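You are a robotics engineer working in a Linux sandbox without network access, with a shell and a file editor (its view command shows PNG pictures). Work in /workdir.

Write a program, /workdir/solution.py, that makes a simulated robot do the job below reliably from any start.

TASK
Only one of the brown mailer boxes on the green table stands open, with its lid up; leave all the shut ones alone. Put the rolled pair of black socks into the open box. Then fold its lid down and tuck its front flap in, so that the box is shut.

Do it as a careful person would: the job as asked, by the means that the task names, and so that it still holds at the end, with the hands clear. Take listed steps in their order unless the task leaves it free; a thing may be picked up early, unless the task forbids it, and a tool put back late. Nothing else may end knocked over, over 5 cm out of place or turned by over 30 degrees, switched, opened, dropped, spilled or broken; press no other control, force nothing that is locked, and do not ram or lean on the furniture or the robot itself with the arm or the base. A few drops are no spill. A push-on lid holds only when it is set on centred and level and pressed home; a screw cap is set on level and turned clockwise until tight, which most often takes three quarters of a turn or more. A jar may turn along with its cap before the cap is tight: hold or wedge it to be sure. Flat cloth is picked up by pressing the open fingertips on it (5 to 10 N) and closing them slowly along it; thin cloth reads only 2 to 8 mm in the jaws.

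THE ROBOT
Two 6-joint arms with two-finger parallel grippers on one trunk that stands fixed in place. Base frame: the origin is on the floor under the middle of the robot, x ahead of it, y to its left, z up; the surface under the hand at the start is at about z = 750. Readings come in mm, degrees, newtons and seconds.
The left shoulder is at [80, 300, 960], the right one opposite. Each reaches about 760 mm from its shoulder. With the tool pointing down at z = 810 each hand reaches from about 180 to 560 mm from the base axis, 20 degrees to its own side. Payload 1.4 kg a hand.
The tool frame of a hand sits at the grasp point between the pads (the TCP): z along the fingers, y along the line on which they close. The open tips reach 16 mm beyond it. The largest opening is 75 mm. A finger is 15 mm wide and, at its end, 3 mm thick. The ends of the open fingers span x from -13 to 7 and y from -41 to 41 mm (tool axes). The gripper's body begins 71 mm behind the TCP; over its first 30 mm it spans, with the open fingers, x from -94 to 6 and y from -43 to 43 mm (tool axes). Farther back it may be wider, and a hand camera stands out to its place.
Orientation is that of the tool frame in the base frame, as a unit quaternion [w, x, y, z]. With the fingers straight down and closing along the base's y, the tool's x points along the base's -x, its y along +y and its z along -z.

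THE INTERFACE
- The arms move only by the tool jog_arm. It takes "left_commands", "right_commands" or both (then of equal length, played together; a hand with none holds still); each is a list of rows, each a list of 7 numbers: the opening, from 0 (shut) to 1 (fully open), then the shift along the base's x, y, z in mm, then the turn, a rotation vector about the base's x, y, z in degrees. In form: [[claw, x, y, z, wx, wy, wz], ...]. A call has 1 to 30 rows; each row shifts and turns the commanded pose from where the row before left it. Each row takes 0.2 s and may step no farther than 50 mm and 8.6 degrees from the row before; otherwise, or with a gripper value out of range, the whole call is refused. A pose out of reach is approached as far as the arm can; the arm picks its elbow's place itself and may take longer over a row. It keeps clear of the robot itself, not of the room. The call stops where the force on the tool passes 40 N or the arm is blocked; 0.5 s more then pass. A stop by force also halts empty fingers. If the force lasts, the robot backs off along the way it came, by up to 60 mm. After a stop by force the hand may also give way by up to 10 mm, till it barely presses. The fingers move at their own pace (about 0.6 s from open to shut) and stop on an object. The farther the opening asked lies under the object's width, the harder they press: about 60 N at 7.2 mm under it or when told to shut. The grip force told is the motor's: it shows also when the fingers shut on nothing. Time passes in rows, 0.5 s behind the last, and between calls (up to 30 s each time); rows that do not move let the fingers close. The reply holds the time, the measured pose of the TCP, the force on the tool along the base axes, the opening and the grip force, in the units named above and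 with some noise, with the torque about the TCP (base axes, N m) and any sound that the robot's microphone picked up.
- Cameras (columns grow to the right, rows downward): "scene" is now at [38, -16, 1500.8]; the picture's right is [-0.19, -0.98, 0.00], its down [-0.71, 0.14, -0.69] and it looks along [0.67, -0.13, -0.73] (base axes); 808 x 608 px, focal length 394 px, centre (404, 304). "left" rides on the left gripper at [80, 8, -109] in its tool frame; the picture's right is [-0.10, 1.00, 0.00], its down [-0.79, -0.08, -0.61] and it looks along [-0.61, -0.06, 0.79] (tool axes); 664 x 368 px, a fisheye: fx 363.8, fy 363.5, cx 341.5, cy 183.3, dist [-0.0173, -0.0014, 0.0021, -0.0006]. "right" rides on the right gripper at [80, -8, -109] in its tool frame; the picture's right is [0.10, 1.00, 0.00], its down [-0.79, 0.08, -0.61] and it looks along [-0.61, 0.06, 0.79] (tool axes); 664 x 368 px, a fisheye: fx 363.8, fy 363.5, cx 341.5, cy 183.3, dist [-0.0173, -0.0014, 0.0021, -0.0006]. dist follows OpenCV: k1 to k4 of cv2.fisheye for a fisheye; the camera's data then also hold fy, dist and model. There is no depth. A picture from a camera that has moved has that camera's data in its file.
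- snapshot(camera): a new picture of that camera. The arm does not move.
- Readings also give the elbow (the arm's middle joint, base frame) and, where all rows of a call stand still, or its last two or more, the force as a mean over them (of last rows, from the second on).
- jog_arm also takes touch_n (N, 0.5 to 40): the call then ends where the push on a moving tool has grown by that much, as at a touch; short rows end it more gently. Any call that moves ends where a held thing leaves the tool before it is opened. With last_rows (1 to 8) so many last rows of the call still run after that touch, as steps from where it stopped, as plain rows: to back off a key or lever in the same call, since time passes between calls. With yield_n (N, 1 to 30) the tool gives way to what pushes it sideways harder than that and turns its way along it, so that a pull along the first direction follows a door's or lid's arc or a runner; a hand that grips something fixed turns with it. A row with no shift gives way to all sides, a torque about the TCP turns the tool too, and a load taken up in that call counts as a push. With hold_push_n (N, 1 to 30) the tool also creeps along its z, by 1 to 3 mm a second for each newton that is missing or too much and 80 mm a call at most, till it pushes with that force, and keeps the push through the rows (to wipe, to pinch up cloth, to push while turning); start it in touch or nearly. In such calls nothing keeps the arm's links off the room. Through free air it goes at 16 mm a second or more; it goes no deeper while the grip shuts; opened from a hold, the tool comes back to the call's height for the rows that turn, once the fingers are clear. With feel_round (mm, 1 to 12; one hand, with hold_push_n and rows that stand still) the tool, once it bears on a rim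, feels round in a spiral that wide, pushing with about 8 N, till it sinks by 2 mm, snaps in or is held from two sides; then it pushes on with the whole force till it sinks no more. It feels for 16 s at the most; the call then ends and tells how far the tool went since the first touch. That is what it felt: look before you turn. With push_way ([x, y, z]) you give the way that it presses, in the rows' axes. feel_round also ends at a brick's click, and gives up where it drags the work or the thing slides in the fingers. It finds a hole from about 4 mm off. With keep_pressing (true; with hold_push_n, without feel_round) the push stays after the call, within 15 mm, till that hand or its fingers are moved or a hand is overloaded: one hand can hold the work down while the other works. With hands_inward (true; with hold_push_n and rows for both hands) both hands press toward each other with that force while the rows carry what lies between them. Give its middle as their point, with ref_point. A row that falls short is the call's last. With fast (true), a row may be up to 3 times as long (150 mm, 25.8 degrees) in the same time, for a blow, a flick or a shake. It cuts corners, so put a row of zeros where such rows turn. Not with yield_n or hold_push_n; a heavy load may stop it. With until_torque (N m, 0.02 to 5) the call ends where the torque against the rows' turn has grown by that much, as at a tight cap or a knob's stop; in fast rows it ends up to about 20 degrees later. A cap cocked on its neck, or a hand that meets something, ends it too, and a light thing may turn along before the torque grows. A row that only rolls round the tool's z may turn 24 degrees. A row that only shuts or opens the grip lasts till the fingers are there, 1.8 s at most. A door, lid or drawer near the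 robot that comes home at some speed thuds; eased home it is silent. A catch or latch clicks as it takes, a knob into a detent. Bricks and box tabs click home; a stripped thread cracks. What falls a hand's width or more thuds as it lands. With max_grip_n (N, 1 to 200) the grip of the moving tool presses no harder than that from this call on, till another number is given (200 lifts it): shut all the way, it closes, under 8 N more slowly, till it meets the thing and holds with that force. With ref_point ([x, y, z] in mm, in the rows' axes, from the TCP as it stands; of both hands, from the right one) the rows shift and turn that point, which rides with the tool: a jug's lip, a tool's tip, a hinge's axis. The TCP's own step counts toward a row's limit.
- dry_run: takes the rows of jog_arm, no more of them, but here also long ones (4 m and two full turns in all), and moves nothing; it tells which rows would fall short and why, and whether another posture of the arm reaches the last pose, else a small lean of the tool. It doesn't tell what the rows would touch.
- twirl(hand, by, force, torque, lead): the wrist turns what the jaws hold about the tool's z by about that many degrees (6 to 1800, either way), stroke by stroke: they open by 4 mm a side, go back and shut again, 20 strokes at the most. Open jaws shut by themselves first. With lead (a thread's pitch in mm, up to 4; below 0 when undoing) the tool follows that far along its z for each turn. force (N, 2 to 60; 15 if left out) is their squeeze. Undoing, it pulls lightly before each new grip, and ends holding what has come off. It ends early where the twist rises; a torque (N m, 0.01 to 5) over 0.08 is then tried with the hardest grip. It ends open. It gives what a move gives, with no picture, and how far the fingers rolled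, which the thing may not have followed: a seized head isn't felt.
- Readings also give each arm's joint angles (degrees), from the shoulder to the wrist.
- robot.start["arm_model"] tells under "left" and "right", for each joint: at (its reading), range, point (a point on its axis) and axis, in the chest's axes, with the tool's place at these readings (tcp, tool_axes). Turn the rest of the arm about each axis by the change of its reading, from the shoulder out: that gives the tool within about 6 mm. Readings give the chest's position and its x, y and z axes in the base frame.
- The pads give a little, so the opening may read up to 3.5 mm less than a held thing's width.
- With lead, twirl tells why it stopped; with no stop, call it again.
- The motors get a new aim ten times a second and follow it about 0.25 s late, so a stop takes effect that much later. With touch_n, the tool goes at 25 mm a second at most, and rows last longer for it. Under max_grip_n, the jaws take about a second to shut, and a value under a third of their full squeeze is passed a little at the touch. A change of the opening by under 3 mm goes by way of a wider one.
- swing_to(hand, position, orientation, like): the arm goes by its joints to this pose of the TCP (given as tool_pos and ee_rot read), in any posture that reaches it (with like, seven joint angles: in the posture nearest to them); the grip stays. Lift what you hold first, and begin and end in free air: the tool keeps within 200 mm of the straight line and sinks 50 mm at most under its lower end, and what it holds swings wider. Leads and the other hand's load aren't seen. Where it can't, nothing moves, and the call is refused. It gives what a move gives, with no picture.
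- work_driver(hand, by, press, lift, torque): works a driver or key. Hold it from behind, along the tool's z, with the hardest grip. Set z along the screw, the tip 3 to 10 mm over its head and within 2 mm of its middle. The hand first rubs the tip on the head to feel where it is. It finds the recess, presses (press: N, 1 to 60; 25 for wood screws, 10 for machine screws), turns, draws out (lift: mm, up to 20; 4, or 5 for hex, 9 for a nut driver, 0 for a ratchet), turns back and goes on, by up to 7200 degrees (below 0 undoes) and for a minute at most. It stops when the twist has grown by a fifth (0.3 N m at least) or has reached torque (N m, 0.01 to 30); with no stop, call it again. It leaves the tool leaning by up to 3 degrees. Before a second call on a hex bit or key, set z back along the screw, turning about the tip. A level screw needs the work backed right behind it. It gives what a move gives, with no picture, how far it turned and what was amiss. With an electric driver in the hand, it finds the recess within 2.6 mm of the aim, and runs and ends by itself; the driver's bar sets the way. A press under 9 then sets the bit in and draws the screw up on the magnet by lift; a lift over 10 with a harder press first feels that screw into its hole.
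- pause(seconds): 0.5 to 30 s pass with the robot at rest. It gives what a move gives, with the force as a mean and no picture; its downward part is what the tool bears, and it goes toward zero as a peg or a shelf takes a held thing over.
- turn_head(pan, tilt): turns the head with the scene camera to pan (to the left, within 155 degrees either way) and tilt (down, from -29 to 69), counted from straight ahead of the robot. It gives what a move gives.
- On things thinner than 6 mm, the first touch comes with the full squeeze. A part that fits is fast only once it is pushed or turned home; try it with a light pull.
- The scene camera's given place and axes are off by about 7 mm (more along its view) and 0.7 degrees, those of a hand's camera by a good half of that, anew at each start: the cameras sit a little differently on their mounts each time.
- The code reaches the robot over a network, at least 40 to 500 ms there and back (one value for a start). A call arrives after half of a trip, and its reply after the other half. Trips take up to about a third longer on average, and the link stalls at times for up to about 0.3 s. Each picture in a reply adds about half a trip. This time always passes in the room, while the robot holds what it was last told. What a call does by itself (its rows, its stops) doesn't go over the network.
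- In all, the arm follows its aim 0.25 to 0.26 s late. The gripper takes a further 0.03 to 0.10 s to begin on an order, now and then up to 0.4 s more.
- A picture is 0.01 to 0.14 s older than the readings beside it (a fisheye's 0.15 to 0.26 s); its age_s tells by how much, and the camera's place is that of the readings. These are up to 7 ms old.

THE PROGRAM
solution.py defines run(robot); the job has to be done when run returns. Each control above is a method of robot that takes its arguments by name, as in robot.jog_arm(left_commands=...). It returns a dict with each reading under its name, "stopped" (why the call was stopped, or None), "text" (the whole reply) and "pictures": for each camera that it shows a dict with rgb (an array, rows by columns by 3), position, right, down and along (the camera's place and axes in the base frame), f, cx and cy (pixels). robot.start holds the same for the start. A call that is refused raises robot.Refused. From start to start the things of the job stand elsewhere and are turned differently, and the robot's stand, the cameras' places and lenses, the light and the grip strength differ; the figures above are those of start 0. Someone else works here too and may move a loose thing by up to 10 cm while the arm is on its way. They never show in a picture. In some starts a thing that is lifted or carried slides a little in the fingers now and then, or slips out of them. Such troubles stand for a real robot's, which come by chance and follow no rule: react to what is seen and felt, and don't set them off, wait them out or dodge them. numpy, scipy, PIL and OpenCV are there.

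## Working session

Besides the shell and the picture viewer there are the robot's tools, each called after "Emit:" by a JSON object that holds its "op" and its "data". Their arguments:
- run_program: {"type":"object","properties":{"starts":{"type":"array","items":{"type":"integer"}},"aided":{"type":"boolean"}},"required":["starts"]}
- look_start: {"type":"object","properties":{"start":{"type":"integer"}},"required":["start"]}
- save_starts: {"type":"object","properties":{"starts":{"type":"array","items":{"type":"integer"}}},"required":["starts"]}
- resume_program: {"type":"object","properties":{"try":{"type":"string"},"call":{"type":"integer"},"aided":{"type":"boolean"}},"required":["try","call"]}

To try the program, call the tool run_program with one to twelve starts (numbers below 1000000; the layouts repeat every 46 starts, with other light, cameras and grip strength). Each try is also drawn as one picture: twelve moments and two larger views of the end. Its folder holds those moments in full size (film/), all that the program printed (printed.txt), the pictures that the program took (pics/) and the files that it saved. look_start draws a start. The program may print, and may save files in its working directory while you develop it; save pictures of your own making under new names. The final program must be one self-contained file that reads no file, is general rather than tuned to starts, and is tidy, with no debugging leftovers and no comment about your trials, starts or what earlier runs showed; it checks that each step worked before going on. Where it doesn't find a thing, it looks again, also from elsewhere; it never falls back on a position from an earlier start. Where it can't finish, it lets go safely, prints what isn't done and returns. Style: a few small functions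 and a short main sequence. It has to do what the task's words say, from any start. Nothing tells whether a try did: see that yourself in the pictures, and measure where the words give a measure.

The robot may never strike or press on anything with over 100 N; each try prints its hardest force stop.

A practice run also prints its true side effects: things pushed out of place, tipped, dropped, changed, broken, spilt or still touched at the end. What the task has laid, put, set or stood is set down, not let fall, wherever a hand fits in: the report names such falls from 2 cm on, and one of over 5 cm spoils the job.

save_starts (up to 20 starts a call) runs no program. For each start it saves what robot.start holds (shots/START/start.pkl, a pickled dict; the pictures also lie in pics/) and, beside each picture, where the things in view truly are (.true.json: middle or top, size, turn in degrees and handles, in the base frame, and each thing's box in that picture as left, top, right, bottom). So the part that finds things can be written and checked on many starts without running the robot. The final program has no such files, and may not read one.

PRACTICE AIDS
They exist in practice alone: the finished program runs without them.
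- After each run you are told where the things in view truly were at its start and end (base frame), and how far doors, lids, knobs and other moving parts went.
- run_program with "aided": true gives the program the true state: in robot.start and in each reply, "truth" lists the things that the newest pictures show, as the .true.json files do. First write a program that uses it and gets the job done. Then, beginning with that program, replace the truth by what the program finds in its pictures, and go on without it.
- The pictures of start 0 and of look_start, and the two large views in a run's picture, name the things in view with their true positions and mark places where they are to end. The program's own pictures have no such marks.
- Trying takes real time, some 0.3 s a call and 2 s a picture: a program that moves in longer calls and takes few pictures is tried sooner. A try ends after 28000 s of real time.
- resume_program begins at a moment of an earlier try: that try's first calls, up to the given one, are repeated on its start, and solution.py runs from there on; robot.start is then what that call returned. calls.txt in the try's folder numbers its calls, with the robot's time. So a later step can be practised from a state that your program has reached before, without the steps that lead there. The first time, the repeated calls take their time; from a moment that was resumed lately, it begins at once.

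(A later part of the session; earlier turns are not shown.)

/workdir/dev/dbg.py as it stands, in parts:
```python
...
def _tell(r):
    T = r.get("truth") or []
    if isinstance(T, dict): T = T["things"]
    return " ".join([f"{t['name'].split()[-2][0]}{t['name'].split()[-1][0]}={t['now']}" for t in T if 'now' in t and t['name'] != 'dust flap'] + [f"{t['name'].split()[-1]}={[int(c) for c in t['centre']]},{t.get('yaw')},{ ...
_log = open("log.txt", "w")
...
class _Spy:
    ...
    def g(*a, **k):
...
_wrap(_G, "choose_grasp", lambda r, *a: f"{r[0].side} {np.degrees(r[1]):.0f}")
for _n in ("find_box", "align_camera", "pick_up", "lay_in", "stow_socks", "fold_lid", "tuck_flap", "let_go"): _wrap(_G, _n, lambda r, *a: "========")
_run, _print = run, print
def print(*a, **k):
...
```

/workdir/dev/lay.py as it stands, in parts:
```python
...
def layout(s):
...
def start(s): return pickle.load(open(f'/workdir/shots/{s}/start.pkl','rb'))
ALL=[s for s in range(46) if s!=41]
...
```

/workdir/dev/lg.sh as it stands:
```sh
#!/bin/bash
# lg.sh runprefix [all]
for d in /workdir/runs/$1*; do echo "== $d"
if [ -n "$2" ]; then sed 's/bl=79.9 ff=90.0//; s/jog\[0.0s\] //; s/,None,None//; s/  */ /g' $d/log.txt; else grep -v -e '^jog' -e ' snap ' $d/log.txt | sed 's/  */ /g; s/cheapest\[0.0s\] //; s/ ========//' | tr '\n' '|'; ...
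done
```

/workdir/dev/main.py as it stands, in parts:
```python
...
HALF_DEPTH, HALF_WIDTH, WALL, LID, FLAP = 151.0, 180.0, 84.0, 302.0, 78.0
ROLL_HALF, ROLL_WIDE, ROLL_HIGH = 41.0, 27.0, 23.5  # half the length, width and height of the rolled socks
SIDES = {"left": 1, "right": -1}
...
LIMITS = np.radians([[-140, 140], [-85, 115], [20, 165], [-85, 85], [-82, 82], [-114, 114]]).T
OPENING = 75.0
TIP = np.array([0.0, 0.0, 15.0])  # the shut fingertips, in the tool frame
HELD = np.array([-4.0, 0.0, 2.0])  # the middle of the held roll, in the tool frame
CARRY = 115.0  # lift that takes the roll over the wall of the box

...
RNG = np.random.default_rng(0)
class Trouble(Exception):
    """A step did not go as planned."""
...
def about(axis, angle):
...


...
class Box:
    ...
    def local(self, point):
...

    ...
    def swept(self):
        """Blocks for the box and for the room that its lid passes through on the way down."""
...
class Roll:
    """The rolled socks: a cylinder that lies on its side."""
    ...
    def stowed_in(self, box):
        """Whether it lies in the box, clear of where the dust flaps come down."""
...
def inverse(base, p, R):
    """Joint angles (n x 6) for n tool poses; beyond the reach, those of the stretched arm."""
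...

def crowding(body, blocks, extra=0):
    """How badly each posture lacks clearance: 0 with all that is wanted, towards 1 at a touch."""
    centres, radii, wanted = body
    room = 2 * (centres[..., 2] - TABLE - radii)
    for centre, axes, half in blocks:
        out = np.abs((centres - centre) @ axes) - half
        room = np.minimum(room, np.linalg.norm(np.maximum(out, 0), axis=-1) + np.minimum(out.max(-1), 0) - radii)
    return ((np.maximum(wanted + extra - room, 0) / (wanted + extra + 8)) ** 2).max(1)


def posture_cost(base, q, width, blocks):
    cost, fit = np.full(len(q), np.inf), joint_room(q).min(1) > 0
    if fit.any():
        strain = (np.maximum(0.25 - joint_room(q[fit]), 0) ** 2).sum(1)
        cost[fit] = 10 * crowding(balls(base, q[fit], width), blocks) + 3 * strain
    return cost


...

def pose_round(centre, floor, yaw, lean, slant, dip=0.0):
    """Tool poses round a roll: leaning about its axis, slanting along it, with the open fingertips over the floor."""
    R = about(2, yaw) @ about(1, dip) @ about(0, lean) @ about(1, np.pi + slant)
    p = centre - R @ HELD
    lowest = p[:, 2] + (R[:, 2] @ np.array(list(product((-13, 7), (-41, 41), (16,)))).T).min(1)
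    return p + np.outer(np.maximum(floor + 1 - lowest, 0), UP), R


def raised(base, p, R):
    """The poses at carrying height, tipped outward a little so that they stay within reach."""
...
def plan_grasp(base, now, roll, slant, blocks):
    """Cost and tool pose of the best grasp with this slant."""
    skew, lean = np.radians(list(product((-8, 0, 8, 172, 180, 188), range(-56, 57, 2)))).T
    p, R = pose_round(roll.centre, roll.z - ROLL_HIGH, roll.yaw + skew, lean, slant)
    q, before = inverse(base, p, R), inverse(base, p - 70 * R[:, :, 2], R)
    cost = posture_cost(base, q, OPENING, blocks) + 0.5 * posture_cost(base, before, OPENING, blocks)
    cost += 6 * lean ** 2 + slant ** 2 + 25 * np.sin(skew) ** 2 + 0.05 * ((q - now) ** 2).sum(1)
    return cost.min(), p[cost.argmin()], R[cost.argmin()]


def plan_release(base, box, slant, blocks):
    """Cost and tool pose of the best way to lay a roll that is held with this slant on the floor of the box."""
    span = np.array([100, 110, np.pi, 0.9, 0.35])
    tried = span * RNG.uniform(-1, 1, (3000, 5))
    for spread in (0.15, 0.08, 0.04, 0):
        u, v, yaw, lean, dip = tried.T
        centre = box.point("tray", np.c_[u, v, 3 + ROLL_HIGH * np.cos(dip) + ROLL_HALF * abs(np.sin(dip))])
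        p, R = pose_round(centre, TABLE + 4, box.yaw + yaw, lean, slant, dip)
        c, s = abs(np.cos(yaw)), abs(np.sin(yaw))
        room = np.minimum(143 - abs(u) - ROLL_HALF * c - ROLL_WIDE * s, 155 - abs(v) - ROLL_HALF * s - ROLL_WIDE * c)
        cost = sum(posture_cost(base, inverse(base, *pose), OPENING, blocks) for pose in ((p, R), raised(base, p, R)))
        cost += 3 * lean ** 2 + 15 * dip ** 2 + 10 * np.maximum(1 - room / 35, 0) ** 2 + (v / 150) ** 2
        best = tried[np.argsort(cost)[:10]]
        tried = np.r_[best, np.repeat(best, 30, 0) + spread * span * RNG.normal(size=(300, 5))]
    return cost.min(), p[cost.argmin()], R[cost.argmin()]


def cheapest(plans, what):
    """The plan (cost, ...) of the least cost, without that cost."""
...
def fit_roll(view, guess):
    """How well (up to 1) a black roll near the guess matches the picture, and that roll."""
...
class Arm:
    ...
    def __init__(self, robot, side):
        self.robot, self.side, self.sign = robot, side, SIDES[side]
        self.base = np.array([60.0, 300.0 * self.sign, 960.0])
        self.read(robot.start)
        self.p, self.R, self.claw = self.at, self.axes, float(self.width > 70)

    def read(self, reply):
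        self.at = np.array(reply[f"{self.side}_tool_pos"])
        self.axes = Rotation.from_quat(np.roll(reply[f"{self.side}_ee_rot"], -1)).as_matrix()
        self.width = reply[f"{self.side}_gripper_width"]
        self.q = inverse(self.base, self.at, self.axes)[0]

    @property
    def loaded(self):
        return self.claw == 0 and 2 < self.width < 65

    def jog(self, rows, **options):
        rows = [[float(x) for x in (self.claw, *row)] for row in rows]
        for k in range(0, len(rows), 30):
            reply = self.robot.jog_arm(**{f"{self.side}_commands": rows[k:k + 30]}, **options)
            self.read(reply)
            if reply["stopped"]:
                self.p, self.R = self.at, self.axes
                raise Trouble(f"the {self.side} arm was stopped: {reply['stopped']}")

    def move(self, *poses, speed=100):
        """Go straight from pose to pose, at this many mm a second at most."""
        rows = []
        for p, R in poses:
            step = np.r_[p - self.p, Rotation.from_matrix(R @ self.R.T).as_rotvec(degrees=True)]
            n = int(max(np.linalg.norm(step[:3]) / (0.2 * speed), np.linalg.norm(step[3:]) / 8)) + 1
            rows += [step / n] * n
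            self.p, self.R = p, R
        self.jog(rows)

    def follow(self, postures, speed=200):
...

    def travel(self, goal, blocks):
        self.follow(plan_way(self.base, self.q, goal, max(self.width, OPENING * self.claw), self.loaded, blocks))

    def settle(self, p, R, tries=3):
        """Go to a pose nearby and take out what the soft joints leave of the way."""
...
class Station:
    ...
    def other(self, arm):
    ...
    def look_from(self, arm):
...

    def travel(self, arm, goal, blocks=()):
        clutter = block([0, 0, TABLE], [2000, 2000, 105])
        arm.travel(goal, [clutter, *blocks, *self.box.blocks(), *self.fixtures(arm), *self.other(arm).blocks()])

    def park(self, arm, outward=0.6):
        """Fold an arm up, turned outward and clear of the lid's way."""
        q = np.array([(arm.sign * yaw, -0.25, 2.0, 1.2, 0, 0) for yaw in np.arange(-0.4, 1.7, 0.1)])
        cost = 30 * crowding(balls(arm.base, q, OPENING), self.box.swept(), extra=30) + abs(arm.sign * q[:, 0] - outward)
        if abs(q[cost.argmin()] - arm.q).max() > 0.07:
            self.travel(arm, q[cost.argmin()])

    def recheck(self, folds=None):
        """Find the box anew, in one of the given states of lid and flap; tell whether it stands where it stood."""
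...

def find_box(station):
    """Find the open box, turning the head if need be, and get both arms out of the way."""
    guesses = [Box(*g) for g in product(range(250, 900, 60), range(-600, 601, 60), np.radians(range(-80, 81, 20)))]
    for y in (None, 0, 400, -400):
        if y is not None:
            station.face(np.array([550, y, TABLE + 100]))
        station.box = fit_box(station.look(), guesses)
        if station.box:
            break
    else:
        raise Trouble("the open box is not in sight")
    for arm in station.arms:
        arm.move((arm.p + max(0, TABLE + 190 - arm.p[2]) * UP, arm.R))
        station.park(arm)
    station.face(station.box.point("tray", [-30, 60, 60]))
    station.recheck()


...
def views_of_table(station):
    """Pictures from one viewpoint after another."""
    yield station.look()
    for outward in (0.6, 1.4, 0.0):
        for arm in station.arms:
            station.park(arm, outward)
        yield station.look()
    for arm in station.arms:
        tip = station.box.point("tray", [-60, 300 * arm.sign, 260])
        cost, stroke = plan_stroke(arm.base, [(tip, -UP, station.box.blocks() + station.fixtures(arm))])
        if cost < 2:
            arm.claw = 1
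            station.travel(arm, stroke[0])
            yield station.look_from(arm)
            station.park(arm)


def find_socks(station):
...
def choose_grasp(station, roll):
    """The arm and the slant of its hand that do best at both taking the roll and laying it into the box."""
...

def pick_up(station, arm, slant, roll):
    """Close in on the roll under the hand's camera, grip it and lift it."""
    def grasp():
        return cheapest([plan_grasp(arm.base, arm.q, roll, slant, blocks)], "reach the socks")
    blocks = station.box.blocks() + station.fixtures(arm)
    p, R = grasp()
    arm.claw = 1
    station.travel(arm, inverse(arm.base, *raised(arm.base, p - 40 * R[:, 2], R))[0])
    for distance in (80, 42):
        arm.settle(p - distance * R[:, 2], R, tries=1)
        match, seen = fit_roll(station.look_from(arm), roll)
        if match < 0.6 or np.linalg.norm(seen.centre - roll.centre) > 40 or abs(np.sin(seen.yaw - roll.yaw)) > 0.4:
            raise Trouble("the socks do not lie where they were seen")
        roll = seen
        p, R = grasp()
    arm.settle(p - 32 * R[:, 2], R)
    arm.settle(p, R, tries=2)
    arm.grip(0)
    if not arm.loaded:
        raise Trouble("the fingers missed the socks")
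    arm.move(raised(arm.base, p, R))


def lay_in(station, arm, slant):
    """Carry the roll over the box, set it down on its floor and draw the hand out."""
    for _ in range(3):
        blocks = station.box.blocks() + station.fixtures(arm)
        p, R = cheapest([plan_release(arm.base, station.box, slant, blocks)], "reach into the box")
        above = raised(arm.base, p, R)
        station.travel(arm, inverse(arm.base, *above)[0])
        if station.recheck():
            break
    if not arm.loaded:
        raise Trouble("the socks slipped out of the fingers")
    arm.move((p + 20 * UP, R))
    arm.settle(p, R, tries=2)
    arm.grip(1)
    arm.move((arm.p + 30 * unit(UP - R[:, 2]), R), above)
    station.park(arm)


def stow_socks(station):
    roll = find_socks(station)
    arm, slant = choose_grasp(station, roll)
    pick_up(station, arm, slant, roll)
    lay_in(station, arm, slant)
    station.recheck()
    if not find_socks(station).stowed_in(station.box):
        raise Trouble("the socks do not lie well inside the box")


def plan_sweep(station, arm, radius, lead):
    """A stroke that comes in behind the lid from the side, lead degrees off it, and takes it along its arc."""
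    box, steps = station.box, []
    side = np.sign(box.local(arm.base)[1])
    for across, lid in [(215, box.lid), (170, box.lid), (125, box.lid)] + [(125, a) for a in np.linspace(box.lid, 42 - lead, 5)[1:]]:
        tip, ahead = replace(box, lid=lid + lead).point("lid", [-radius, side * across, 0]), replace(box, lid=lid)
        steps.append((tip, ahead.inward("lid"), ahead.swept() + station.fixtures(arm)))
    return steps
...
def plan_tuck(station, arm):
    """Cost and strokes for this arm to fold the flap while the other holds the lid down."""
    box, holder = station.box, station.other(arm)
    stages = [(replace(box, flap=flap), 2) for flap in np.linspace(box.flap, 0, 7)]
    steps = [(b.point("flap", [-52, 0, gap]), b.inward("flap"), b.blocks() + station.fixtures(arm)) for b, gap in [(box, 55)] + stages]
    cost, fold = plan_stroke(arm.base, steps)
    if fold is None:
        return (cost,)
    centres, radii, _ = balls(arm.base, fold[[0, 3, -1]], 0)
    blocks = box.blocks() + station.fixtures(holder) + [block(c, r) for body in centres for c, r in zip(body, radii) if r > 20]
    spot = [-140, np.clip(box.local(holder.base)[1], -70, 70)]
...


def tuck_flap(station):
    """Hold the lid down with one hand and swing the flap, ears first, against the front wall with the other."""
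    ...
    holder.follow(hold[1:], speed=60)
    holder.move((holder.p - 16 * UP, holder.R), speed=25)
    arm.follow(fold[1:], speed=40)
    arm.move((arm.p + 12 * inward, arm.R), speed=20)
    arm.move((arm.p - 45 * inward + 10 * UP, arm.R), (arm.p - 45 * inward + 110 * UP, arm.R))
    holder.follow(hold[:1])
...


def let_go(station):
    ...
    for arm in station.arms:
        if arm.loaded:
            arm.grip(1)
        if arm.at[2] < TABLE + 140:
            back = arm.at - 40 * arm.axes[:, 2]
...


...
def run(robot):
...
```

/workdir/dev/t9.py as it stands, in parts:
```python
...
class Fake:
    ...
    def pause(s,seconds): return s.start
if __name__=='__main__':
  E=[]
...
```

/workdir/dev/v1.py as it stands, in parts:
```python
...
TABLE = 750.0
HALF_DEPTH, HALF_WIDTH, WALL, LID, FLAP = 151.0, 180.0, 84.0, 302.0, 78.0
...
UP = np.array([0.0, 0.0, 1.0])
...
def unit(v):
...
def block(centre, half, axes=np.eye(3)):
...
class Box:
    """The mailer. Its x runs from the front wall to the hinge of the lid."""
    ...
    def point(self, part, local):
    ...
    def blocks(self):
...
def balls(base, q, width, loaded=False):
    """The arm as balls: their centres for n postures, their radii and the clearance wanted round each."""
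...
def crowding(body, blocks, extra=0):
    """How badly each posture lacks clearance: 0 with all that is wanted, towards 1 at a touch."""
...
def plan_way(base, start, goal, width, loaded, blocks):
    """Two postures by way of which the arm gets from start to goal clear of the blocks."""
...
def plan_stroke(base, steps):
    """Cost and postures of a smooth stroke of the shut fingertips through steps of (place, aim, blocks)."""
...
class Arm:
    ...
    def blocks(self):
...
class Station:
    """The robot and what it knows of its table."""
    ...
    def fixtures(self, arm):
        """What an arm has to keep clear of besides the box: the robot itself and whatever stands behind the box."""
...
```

View /workdir/runs/012_start12/film.png

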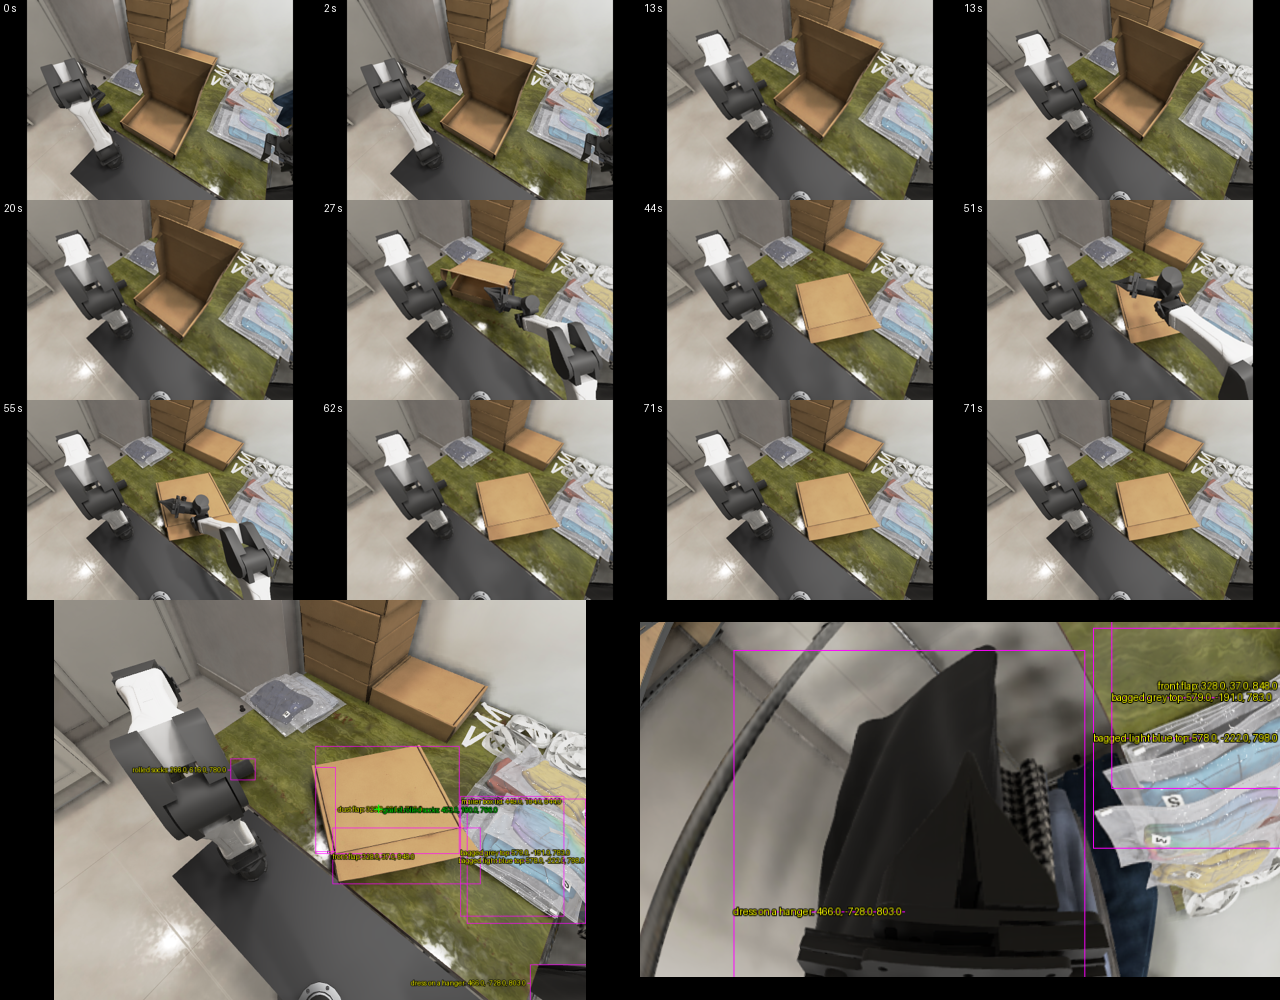

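```bash
cd /workdir/dev; ./lg.sh 012_start8 all | sed 's/ ff=0.0//g; s/ box=.*//' | grep -e roll -e PRINT -e choose -e 'w=[0-9]\.[1-9]' -e 'snap left' | head -40; cat > t13.py <<'EOF'
from t9 import *
S=Station(Fake(start(12))); S.box=box=Box(389,264,0.0); arm=S.arms[1]
S.arms[0].q=np.radians([74,-14,114,69,0,0]); q0=np.radians([-34,-14,114,69,0,0])
tip = box.point("tray", [-110, 0, WALL + 60]); across = arm.sign * unit(np.cross(tip - [0, 0, tip[2]], UP))
c,st=plan_stroke(arm.base, [(tip, across, box.blocks() + S.fixtures(arm))]); print(np.degrees(st))
B=[block([0, 0, TABLE], [2000, 2000, 105]),*box.blocks(),*S.fixtures(arm),*S.arms[0].blocks()]
for k in range(5):
    t=time.time(); w=np.r_[[q0],plan_way(arm.base,q0,st[0],75,False,B)]; q=np.linspace(w[:-1],w[1:],40,axis=1).reshape(-1,6)
    print(round(time.time()-t,1),crowding(balls(arm.base,q,0),box.blocks()).max())
EOF
python3 t13.py; ls ../runs/012_start15/pics/*.png | tr '\n' ' ' | sed 's|../runs/012_start15/pics/||g'
```

```text
find_roll[1.3s] [769.2 219.7 773.5] 46 local [-235.1 406.3 23.5]
choose_grasp[0.9s] left -42
 #23 snap left socks=[752, 204, 780],-132.0,0
fit_roll[0.1s] 0.91 [732.3 193. 775.7] 46
PRINT stow_socks: the socks do not lie where they were seen
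find_roll[1.2s] [768.7 219.2 773.7] 45 local [-235.1 405.5 23.7]
choose_grasp[0.8s] left -42
 #31 snap left socks=[752, 204, 780],-132.0,0
fit_roll[0.1s] 0.92 [735.2 195.6 774.3] 47
PRINT stow_socks: the socks do not lie where they were seen
find_roll[1.4s] [770.8 220.3 772.4] 46 local [-234.5 407.8 22.4]
choose_grasp[0.8s] left -42
 #39 snap left socks=[752, 204, 780],-132.0,0
fit_roll[0.1s] 0.89 [743.9 202.2 771.4] 47
 #42 snap left socks=[752, 204, 780],-132.0,0
fit_roll[0.1s] 0.85 [750.4 207.4 773.7] 43
PRINT stow_socks: the fingers missed the socks
find_roll[1.7s] none
find_roll[1.2s] [787.6 195.1 773.8] 62 local [-204.5 404.2 23.8]
choose_grasp[0.9s] left -42
 #57 snap left socks=[768, 185, 777]
fit_roll[0.1s] 0.89 [779.5 192.7 763.5] 66
 #60 snap left socks=[768, 185, 777]
fit_roll[0.1s] 0.85 [774.7 185.5 767.5] 65
#64 l t=167.1 n=6 at=[771.8 180.9 780.7] err=[ -4. 0. -16.9] 1.8 q=[-12 89 22 16 -26 -74] F=[0.3, -0.5, -1.4] w=5.3 socks=[781, 186, 778]
#65 l t=169.3 n=6 at=[763.4 182.2 862.3] err=[ -9.7 0.8 -38.7] 4.5 q=[-12 69 48 5 -26 -74] F=[-10.7, 3.0, -2.0] w=5.1 socks=[765, 190, 838]
#67 l t=179.6 n=41 at=[ 559.6 -186.3 890.9] err=[-2.6 3.1 -7. ] 1.5 q=[-44 63 49 5 1 5] F=[-9.4, 8.8, 0.2] w=4.6 socks=[568, -206, 884]
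#70 l t=184.0 n=5 at=[ 560.6 -188.3 795.4] err=[-1.6 1.1 -7.5] 1.2 q=[-44 80 31 15 1 5] F=[4.9, -5.3, -1.1] w=4.8 socks=[566, -208, 785]
#71 l t=185.3 n=2 at=[ 564.8 -192.3 792.7] err=[ 1.1 -1.8 2.3] 1.0 q=[-44 83 26 15 1 5] F=[0.1, -1.0, 1.5] w=4.8 bl=-0.0 socks=[570, -211, 783]
#72 l t=186.7 n=2 at=[ 566.5 -193.4 787.1] err=[ 5.4 -5.8 6.6] 2.6 q=[-44 81 33 9 1 5] F=[-4.2, 4.6, 3.0] w=4.8 socks=[572, -212, 780]
find_roll[1.3s] [ 557.8 -226.2 773.5] 125 local [-31.1 -44.7 23.5]
PRINT The socks are in the box and the box is shut.
[[ 53.7  58.4  93.6 -66.9 -68.5 -44.7]]
0.2 1.9816479502975917
0.2 1.741114854478211
0.2 1.9748162470045483
0.2 0.0
0.2 0.0
000_left.png 000_right.png 000_scene.png 002_scene.png 011_scene.png 017_scene.png 022_scene.png 024_scene.png 029_left.png 033_left.png 042_scene.png 044_scene.png 049_scene.png 054_scene.png 058_left.png 063_right.png 067_scene.png 069_scene.png 074_scene.png 079_scene.png 082_left.png 087_right.png 091_scene.png 093_scene.png 097_scene.png 102_scene.png 105_left.png 110_right.png 114_scene.png 116_scene.png 120_scene.png 124_scene.png 127_left.png 132_right.png 135_scene.png 137_scene.png 141_scene.png 145_scene.png 148_left.png 153_right.png 
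```

```bash
cd /workdir/dev; ./lg.sh 012_start8 all | sed 's/ ff=0.0//g; s/ box=.*//' | grep -A16 '^#37 ' ; ls ../runs/012_start8/pics/*left.png | tr '\n' ' ' | sed 's|../runs/012_start8/pics/||g'; python3 mont.py 2 1 - $(ls ../runs/012_start8/pics/*left.png | sed -n '2p;5p') ../runs/012_start15/pics/029_left.png ../runs/012_start15/pics/033_left.png
```

```text
#37 l t=107.8 n=10 at=[709. 201.3 839.3] err=[-0.1 -0.1 8. ] 1.0 q=[-10 57 70 -1 -17 -62] F=[-10.7, 1.7, 2.4] w=74.5 socks=[752, 204, 780],-132.0,0
 #39 snap left socks=[752, 204, 780],-132.0,0
fit_roll[0.1s] 0.89 [743.9 202.2 771.4] 47
cheapest[0.0s] reach the socks 2.1
#40 l t=111.5 n=4 at=[713.7 187.8 808.2] err=[ 2. -0.3 5.5] 0.9 q=[-12 67 52 16 -23 -61] F=[-12.5, 3.0, 0.5] w=74.5 socks=[752, 204, 780],-132.0,0
 #42 snap left socks=[752, 204, 780],-132.0,0
fit_roll[0.1s] 0.85 [750.4 207.4 773.7] 43
cheapest[0.0s] reach the socks 2.2
#43 l t=114.6 n=2 at=[723.5 196.7 809.8] err=[ 1.6 -1.9 8.9] 1.0 q=[-10 67 53 12 -19 -57] F=[-11.1, 1.9, 2.5] w=74.5 socks=[752, 204, 780],-132.0,0
#44 l t=115.6 n=1 at=[723.2 196.9 805.6] err=[ 0.9 -3.1 7.9] 0.9 q=[-10 68 53 11 -19 -57] F=[5.7, -1.2, 0.7] w=74.5 socks=[752, 204, 780],-132.0,0
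#45 l t=117.3 n=4 at=[749. 204.2 787.6] err=[ 2.2 -3. 9.5] 1.3 q=[ -9 80 34 18 -18 -56] F=[-0.1, -1.1, 1.7] w=74.5 socks=[767, 190, 775]
#46 l t=122.3 n=6 at=[750.7 204.5 788. ] err=[ 3.9 -2.7 9.9] 1.7 q=[ -9 80 33 18 -18 -56] F=[-3.8, 1.2, 0.8] w=0.0 socks=[767, 188, 773]
PRINT stow_socks: the fingers missed the socks
 #47 !! [] stopped in row 6 (left hand): the held thing left the tool; the commanded pose is now the measured one
 #49 snap scene socks=[768, 185, 777]
find_roll[1.7s] none
#51 l t=138.0 n=41 at=[234.9 420.4 979.6] err=[ 2.4 2.4 -7.3] 1.0 q=[ 34 -14 116 67 -1 0] F=[1.4, -1.9, 1.1] w=0.0 socks=[768, 185, 777]
000_left.png 030_left.png 041_left.png 052_left.png 056_left.png 074_left.png 078_left.png 
```

View /workdir/pics/a.png

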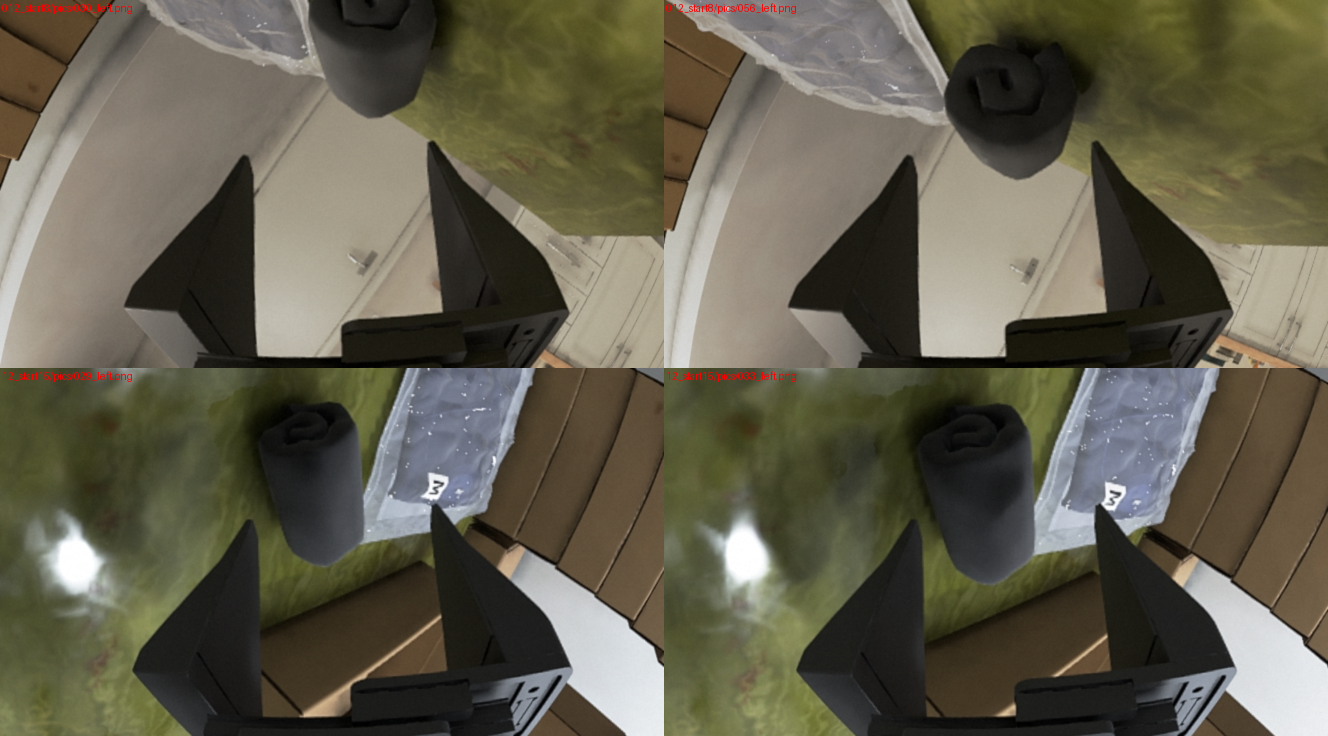

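```bash
cd /workdir/dev; cat > ed.py <<'EOF'
import re
class Ed:
    def __init__(s,p='/workdir/dev/main.py'): s.p=p; s.s=open(p).read()
    def rep(s,a,b,n=1):
        assert s.s.count(a)>=1 and (n==0 or s.s.count(a)==n),(s.s.count(a),a); s.s=s.s.replace(a,b)
    def fn(s,name,new,ind=''):
        """replace a whole def"""
        m=re.search(r'^%sdef %s\(.*?\n(?=\n*(?:%s\S|\S|\Z))'%(ind,name,ind),s.s,re.S|re.M); assert m,name
        s.s=s.s[:m.start()]+new.lstrip('\n')+s.s[m.end():]
    def save(s): open(s.p,'w').write(s.s)
EOF
python3 - <<'EOF'
from ed import *
e=Ed()
e.rep("HELD = np.array([-4.0, 0.0, 2.0])","HELD = np.array([-4.0, 0.0, -2.0])")
e.rep("CARRY = 115.0","CARRY = 140.0")
e.rep("OPENING = 75.0\n","LEVERS = np.array([1.5, 1.5, 1.2, 0.8, 0.6, 0.3])  # how much each joint's turn counts in the length of a way\nFOLDED = np.array([0, -0.25, 2.0, 1.2, 0, 0])\nOPENING = 75.0\n")
e.fn("crowding",'''
def crowding(body, blocks, extra=0):
    """How badly each ball of each posture lacks clearance: 0 with all that is wanted, towards 1 at a touch."""
    centres, radii, wanted = body
    room = 2 * (centres[..., 2] - TABLE - radii)
    for centre, axes, half in blocks:
        x, y, z = np.moveaxis(np.abs((centres - centre) @ axes) - half, -1, 0)
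        outside = np.sqrt(x.clip(0) ** 2 + y.clip(0) ** 2 + z.clip(0) ** 2)
        room = np.minimum(room, outside + np.maximum(np.maximum(x, y), z).clip(max=0) - radii)
    return ((wanted + extra - room).clip(0) / (wanted + extra + 8)) ** 2
''')
e.rep("10 * crowding(balls(base, q[fit], width), blocks) + 3","10 * crowding(balls(base, q[fit], width), blocks).max(1) + 3")
e.fn("plan_way",'''
def plan_way(start, goal, crowded):
    """Cost and postures of a short way to the goal on which no ball is much more crowded than at the ends."""
    def cost(a, b):
        a, b = np.broadcast_arrays(np.atleast_2d(a), b)
        lengths = np.linalg.norm((b - a) * LEVERS, axis=1)
        counts = (lengths / 0.13).astype(int) + 3
        along, firsts = crowded(np.concatenate(list(map(np.linspace, a, b, counts)))), counts.cumsum() - counts
        excess = np.maximum.reduceat((along - allowed).max(1), firsts).clip(0)
        return lengths * (1 + 8 * np.add.reduceat(along.max(1), firsts) / counts) + 200 * excess

    allowed = crowded(np.array([start, goal])).max(0) + 0.08
    best = cost(start, goal)[0], [goal]
    if best[0] < 1.3 * np.linalg.norm((goal - start) * LEVERS) + 0.5:
        return best
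    mixes = (RNG.dirichlet([0.6, 0.6, 0.3], (1500, 6)) * np.c_[start, goal, FOLDED]).sum(2)
    vias = np.clip(mixes + RNG.uniform(0, 0.5, (1500, 1)) * RNG.normal(size=(1500, 6)), *LIMITS)
    vias = vias[np.argsort((crowded(vias) - 0.05).max(1).clip(0), kind="stable")[:250]]
    ends = cost(start, vias)[:, None] + cost(goal, vias)
    least = ends + np.linalg.norm((vias[:, None] - vias) * LEVERS, axis=2)
    for pairs in np.argsort(least, None)[:2000].reshape(10, -1):
        i, j = np.divmod(pairs, len(vias))
        if least[i[0], j[0]] > 0.9 * best[0]:
            break
        totals = ends[i, j] + cost(vias[i], vias[j])
        if totals.min() < best[0]:
            best = totals.min(), [vias[i[totals.argmin()]], vias[j[totals.argmin()]], goal]
    return best
''')
e.fn("pose_round",'''
def pose_round(centre, floor, yaw, lean, slant, dip=0.0):
    """Tool poses round a roll, leaning about its axis and slanting along it: place when open, axes, place when shut."""
    across = about(2, yaw) @ about(1, dip) @ about(0, lean)
    R = across @ about(1, np.pi + slant)
    shut = centre - R @ HELD
    lowest = shut[:, 2] + (R[:, 2] @ np.array(list(product((-6, 7), (-41, 41), (16,)))).T).min(1)
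    return shut + across[:, :, 2] * ((floor + 2 - lowest).clip(0) / across[:, 2, 2])[:, None], R, shut
''')
e.rep("""    skew, lean = np.radians(list(product((-8, 0, 8, 172, 180, 188), range(-56, 57, 2)))).T
    p, R = pose_round(roll.centre, roll.z - ROLL_HIGH, roll.yaw + skew, lean, slant)
""","""    skew, lean = np.radians(list(product((-8, 0, 8, 172, 180, 188), range(-60, 61, 2)))).T
    p, R, shut = pose_round(roll.centre, roll.z - ROLL_HIGH, roll.yaw + skew, lean, slant)
""")
e.rep("""    cost = posture_cost(base, q, OPENING, blocks) + 0.5 * posture_cost(base, before, OPENING, blocks)
    cost += 6 * lean ** 2 + slant ** 2 + 25 * np.sin(skew) ** 2 + 0.05 * ((q - now) ** 2).sum(1)
    return cost.min(), p[cost.argmin()], R[cost.argmin()]
""","""    cost = np.maximum(posture_cost(base, q, OPENING, blocks), posture_cost(base, inverse(base, shut, R), 0, blocks))
    cost += 0.5 * posture_cost(base, before, OPENING, blocks)
    cost += 6 * lean ** 2 + slant ** 2 + 40 * np.sin(skew) ** 2 + 0.05 * ((q - now) ** 2).sum(1)
    return cost.min(), *(part[cost.argmin()] for part in (p, R, shut))
""")
e.rep("        p, R = pose_round(centre, TABLE + 4,","        p, R, shut = pose_round(centre, TABLE + 4,")
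e.rep("for pose in ((p, R), raised(base, p, R)))","for pose in (((p + shut) / 2, R), raised(base, p, R)))")
e.rep("    return cost.min(), p[cost.argmin()], R[cost.argmin()]\n","    return cost.min(), *(part[cost.argmin()] for part in (p, R, shut))\n")
e.rep("""    @property
    def loaded(self):
        return self.claw == 0 and 2 < self.width < 65

""","")
e.rep("self.at, self.axes, float(self.width > 70)\n","self.at, self.axes, float(self.width > 70)\n        self.loaded = self.thud = False\n")
e.fn("jog",'''
    def jog(self, rows, **options):
        for k in range(0, len(rows), 30):
            reply = self.robot.jog_arm(**{f"{self.side}_commands": np.array(rows[k:k + 30]).tolist()}, **options)
            self.read(reply)
            self.thud |= "thud" in reply["text"]
            if reply["stopped"]:
                self.p, self.R = self.at, self.axes
                self.loaded &= "left the tool" not in reply["stopped"]
                raise Trouble(f"the {self.side} arm {reply['stopped']}")
''','    ')
e.rep("            rows += [step / n] * n\n","            rows += [[self.claw, *step / n]] * n\n")
e.rep("""    def travel(self, goal, blocks):
        self.follow(plan_way(self.base, self.q, goal, max(self.width, OPENING * self.claw), self.loaded, blocks))

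""","")
e.fn("grip",'''
    def grip(self, claw, shift=np.zeros(3)):
        """Open or shut the fingers slowly while the hand shifts."""
        rows = [[c, *shift / 8, 0, 0, 0] for c in np.linspace(self.claw, claw, 9)[1:]]
        self.claw, self.p = claw, self.p + shift
        self.jog(rows + [[claw, *np.zeros(6)]] * 3, max_grip_n=30)
        self.loaded = claw == 0 and self.width > 1.5
''','    ')
e.rep('''    def travel(self, arm, goal, blocks=()):
        clutter = block([0, 0, TABLE], [2000, 2000, 105])
        arm.travel(goal, [clutter, *blocks, *self.box.blocks(), *self.fixtures(arm), *self.other(arm).blocks()])
''','''    def travel(self, arm, goal):
        """Take an arm to a posture, over whatever lies on the table; a load stays over the table."""
        def crowded(q):
            body = balls(arm.base, q, max(arm.width, OPENING * arm.claw), arm.loaded)
            overhang = (-self.box.local(body[0][:, 0])[:, 0] - HALF_DEPTH).clip(0) / 150 * arm.loaded
            return np.c_[crowding(body, blocks, extra=30), overhang]
        blocks = [block([0, 0, TABLE], [2000, 2000, 95]), *self.box.blocks(), *self.fixtures(arm), *self.other(arm).blocks()]
        arm.follow(*cheapest([plan_way(arm.q, goal, crowded)], "find a clear way"))
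''')
e.rep("""        q = np.array([(arm.sign * yaw, -0.25, 2.0, 1.2, 0, 0) for yaw in np.arange(-0.4, 1.7, 0.1)])
        cost = 30 * crowding(balls(arm.base, q, OPENING), self.box.swept(), extra=30) + abs(arm.sign * q[:, 0] - outward)
""","""        q = np.array([(arm.sign * yaw, *FOLDED[1:]) for yaw in np.arange(-0.4, 1.7, 0.1)])
        cost = 30 * crowding(balls(arm.base, q, OPENING), self.box.swept(), extra=30).max(1) + abs(arm.sign * q[:, 0] - outward)
""")
e.rep("""        tip = box.point("tray", [-110, 0, WALL + 60])
        across = arm.sign * unit(np.cross(tip - [0, 0, tip[2]], UP))
        plans.append((*plan_stroke(arm.base, [(tip, across, box.blocks() + station.fixtures(arm))]), arm))
""","""        tip = box.point("tray", [-110, 0, WALL + 90])
        aim = unit(unit((tip - arm.base) * [1, 1, 0]) - 0.3 * UP)
        plans.append((*plan_stroke(arm.base, [(tip, aim, box.blocks() + station.fixtures(arm))]), arm))
""")
e.rep("for outward in (0.6, 1.4, 0.0):","for outward in (1.2, 0.0):")
e.fn("pick_up",'''
def pick_up(station, arm, slant, roll):
    """Close in on the roll under the hand's camera and grip it; gives the grasp."""
    def grasp():
        return cheapest([plan_grasp(arm.base, arm.q, roll, slant, blocks)], "reach the socks")
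    blocks = station.box.blocks() + station.fixtures(arm)
    p, R, shut = grasp()
    arm.claw = 1
    station.travel(arm, inverse(arm.base, *raised(arm.base, p - 30 * R[:, 2], R))[0])
    for distance, doubt in (80, 55), (42, 25):
        arm.settle(p - distance * R[:, 2], R, tries=1)
        match, seen = fit_roll(station.look_from(arm), roll)
        if match < 0.6 or np.linalg.norm(seen.centre - roll.centre) > doubt or abs(np.sin(seen.yaw - roll.yaw)) > 0.5:
            raise Trouble("the socks do not lie where they were seen")
        roll = seen
        p, R, shut = grasp()
    arm.settle(p - 32 * R[:, 2], R)
    arm.settle(p, R, tries=2)
    arm.grip(0, shut - p)
    if not arm.loaded:
        arm.grip(1, p - shut)
        raise Trouble("the fingers missed the socks")
    return p, R, shut


def set_down(arm, p, R, shut):
    """Lower the roll from carrying height, let go of it and draw the hand up."""
    arm.move((shut + 25 * UP, R))
    arm.move((shut - 2 * UP, R), speed=40)
    arm.grip(1, p - shut + 8 * UP)
    arm.move((arm.p + 30 * unit(UP - R[:, 2]), R), raised(arm.base, p, R))
''')
e.fn("lay_in",'''
def lay_in(station, arm, slant):
    """Carry the roll over the box and set it down on its floor."""
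    for _ in range(3):
        blocks = station.box.blocks() + station.fixtures(arm)
        p, R, shut = cheapest([plan_release(arm.base, station.box, slant, blocks)], "reach into the box")
        station.travel(arm, inverse(arm.base, *raised(arm.base, p, R))[0])
        if station.recheck():
            return set_down(arm, p, R, shut)
    raise Trouble("the box does not stand still")
''')
e.fn("stow_socks",'''
def stow_socks(station):
    roll = find_socks(station)
    arm, slant = choose_grasp(station, roll)
    p, R, shut = pick_up(station, arm, slant, roll)
    try:
        arm.move(raised(arm.base, p, R))
        lay_in(station, arm, slant)
    finally:
        if arm.loaded:
            station.travel(arm, inverse(arm.base, *raised(arm.base, p, R))[0])
            set_down(arm, p, R, shut)
    station.park(arm)
    station.recheck()
    if not find_socks(station).stowed_in(station.box):
        raise Trouble("the socks do not lie well inside the box")
''')
e.rep('b.point("flap", [-52, 0, gap])','b.point("flap", [-56, 0, gap])')
e.rep("""    holder.move((holder.p - 16 * UP, holder.R), speed=25)
    arm.follow(fold[1:], speed=40)
    arm.move((arm.p + 12 * inward, arm.R), speed=20)
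""","""    holder.move((holder.p - 36 * UP, holder.R), speed=30)
    arm.thud = False
    arm.follow(fold[1:], speed=40)
    for _ in range(4):
        if not arm.thud:
            arm.move((arm.p + 7 * inward, arm.R))
""")
e.rep("""        if arm.loaded:
            arm.grip(1)
        if arm.at[2] < TABLE + 140:""","""        if arm.at[2] < TABLE + 120:""")
e.save()
d=Ed('dbg.py')
d.rep('"pick_up", "lay_in",','"pick_up", "set_down",')
d.rep("if 'now' in t and t['name'] != 'dust flap']","if 'now' in t and t['name'] != 'dust flap' and (t['now'] or 'lid' in t['name'])]")
d.save()
EOF
cat > sim.py <<'EOF'
"""kinematic dry simulation of all planners with truth in place of vision:  python3 sim.py [noise_mm] [layouts...]"""
import sys,time,main
from main import *
from lay import *
np.set_printoptions(precision=1, suppress=True, linewidth=200)
class Sim:
    class Refused(Exception): pass
    def __init__(s,n,noise):
        s.start=start(n); L=layout(n); g=np.random.default_rng(n+int(time.time()))
        s.P={k:np.array(s.start[k+'_tool_pos']) for k in SIDES}; s.R={k:Rotation.from_quat(np.roll(s.start[k+'_ee_rot'],-1)) for k in SIDES}; s.W={k:75. for k in SIDES}
        s.box=Box(*(L['box'][:2]+noise*g.uniform(-1,1,2)),L['yaw']); s.roll=Roll(*(L['sock'][:2]+noise*g.uniform(-1,1,2)),773.5,L['syaw']); s.held=None; s.rows=0; s.stage=''; s.room={}; s.trav=False
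    def rep(s):
        d=dict(s.start); d['stopped']=None; d['text']=''
        for k in SIDES: d[k+'_tool_pos']=s.P[k]; d[k+'_ee_rot']=np.roll(s.R[k].as_quat(),1); d[k+'_gripper_width']=s.W[k]
        return d
    def jog_arm(s,**kw):
        for k in SIDES:
            Q=[];base=np.array([60,300*SIDES[k],960.])
            for r in kw.get(k+'_commands',[]):
                assert np.linalg.norm(r[1:4])<=50 and np.linalg.norm(r[4:])<=8.6 and 0<=r[0]<=1
                s.P[k]=s.P[k]+r[1:4]; s.R[k]=Rotation.from_rotvec(r[4:],degrees=True)*s.R[k]; s.W[k]=75*r[0]; s.rows+=1
                if r[0]==0 and s.stage=='stow_socks' and np.linalg.norm(s.P[k]-s.roll.centre)<15: s.held=k
                if s.held==k:
                    s.W[k]=max(8,s.W[k]); x=s.R[k].as_matrix()[:,1]; s.roll=Roll(*s.P[k],np.arctan2(x[1],x[0])+np.pi/2)
                    if r[0]>0: s.held=None
                Q.append(inverse(base,s.P[k],s.R[k].as_matrix())[0])
            if Q and (s.trav or s.stage in('stow_socks','find_box')):
                c,r,w=balls(base,np.array(Q),s.W[k]); room=500-np.sqrt(crowding((c+[0,0,1e4],r,0*w),[(a+[0,0,1e4],b,h) for a,b,h in s.box.blocks()],500).max())*508
                key='trav' if s.trav else 'pick'; s.room[key]=min(s.room.get(key,(999,)),(round(room),s.stage[:4]))
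        return s.rep()
    def pause(s,seconds):
        if seconds>1: s.box=replace(s.box,lid=0,flap=80)
        return s.rep()
    def snapshot(s,camera): return s.start
    def turn_head(s,**k): return s.rep()
log=[]
main.camera_offset=lambda *a: np.zeros(3)
main.fit_box=lambda v,g,*a,**k: replace(R.box,flap=0) if any(b.flap==0 for b in g) and R.stage=='tuck_flap' else R.box
main.find_roll=lambda *a:R.roll
main.fit_roll=lambda *a:(1,R.roll)
_c=main.cheapest
def ch(plans,what):
    plans=list(plans); c=min([p[0] for p in plans],default=np.inf); w=what.split()[0][:2]+'_'+what.split()[-1]
    if (w!='fi_way' or c>10) and (not log or not log[-1].startswith(w)): log.append(f'{w} {c:.1f}')
    r=_c(plans,what)
    for a in r:
        if isinstance(a,Arm): log.append(a.side[0].upper())
    return r
main.cheapest=ch
_t=Station.travel
def tr(*a,**k):
    R.trav=True
    try: _t(*a,**k)
    finally: R.trav=False
Station.travel=tr
_a=main.attempt
def at(step,*a): R.stage=step.__name__; return _a(step,*a)
main.attempt=at
main.print=lambda *a: None if 'is shut' in a[0] else log.append('!!'+' '.join(a))
if __name__=='__main__':
  for n in list(map(int,sys.argv[2:])) or ALL:
    R=Sim(n,float(sys.argv[1])); log.clear(); t=time.time(); main.run(R); print(n,' '.join(log),*R.room.values(),R.rows,f'{time.time()-t:.0f}s',flush=True)
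EOF
export OMP_NUM_THREADS=1 OPENBLAS_NUM_THREADS=1; python3 sim.py 0 0 12 2 & python3 sim.py 0 6 15 24; wait
```

```text
6 re_box 0.0 L ta_box 0.2 L re_socks 0.1 re_box 0.1 re_lid 1.3 R sw_down 7.4 re_flap 1.6 L (21, 'stow') (51, 'tuck') 391 6s
0 re_box 0.0 R ta_box 1.0 L re_socks 1.0 re_box 0.0 re_lid 0.3 R sw_down 1.8 re_flap 1.9 L (30, 'stow') (40, 'stow') 375 7s
15 re_box 0.0 L ta_box 8.2 L re_socks 5.0 re_box 3.7 re_lid 0.4 R sw_down 2.8 re_flap 1.5 L (6, 'stow') (34, 'find') 382 4s
12 re_box 0.0 R ta_box 0.1 L re_socks 0.1 re_box 0.0 re_lid 0.3 R sw_down 2.9 re_flap 30.6 L (43, 'stow') (30, 'alig') 381 7s
24 re_box 0.0 R ta_box 4.5 L re_socks 4.5 re_box 0.0 re_lid 0.2 R sw_down 1.6 re_flap 2.2 L (24, 'stow') (36, 'alig') 403 7s
2 re_box 0.0 R ta_box 0.4 L re_socks 0.4 re_box 0.0 re_lid 0.2 L sw_down 1.8 re_flap 2.0 R (20, 'stow') (39, 'stow') 376 6s
```

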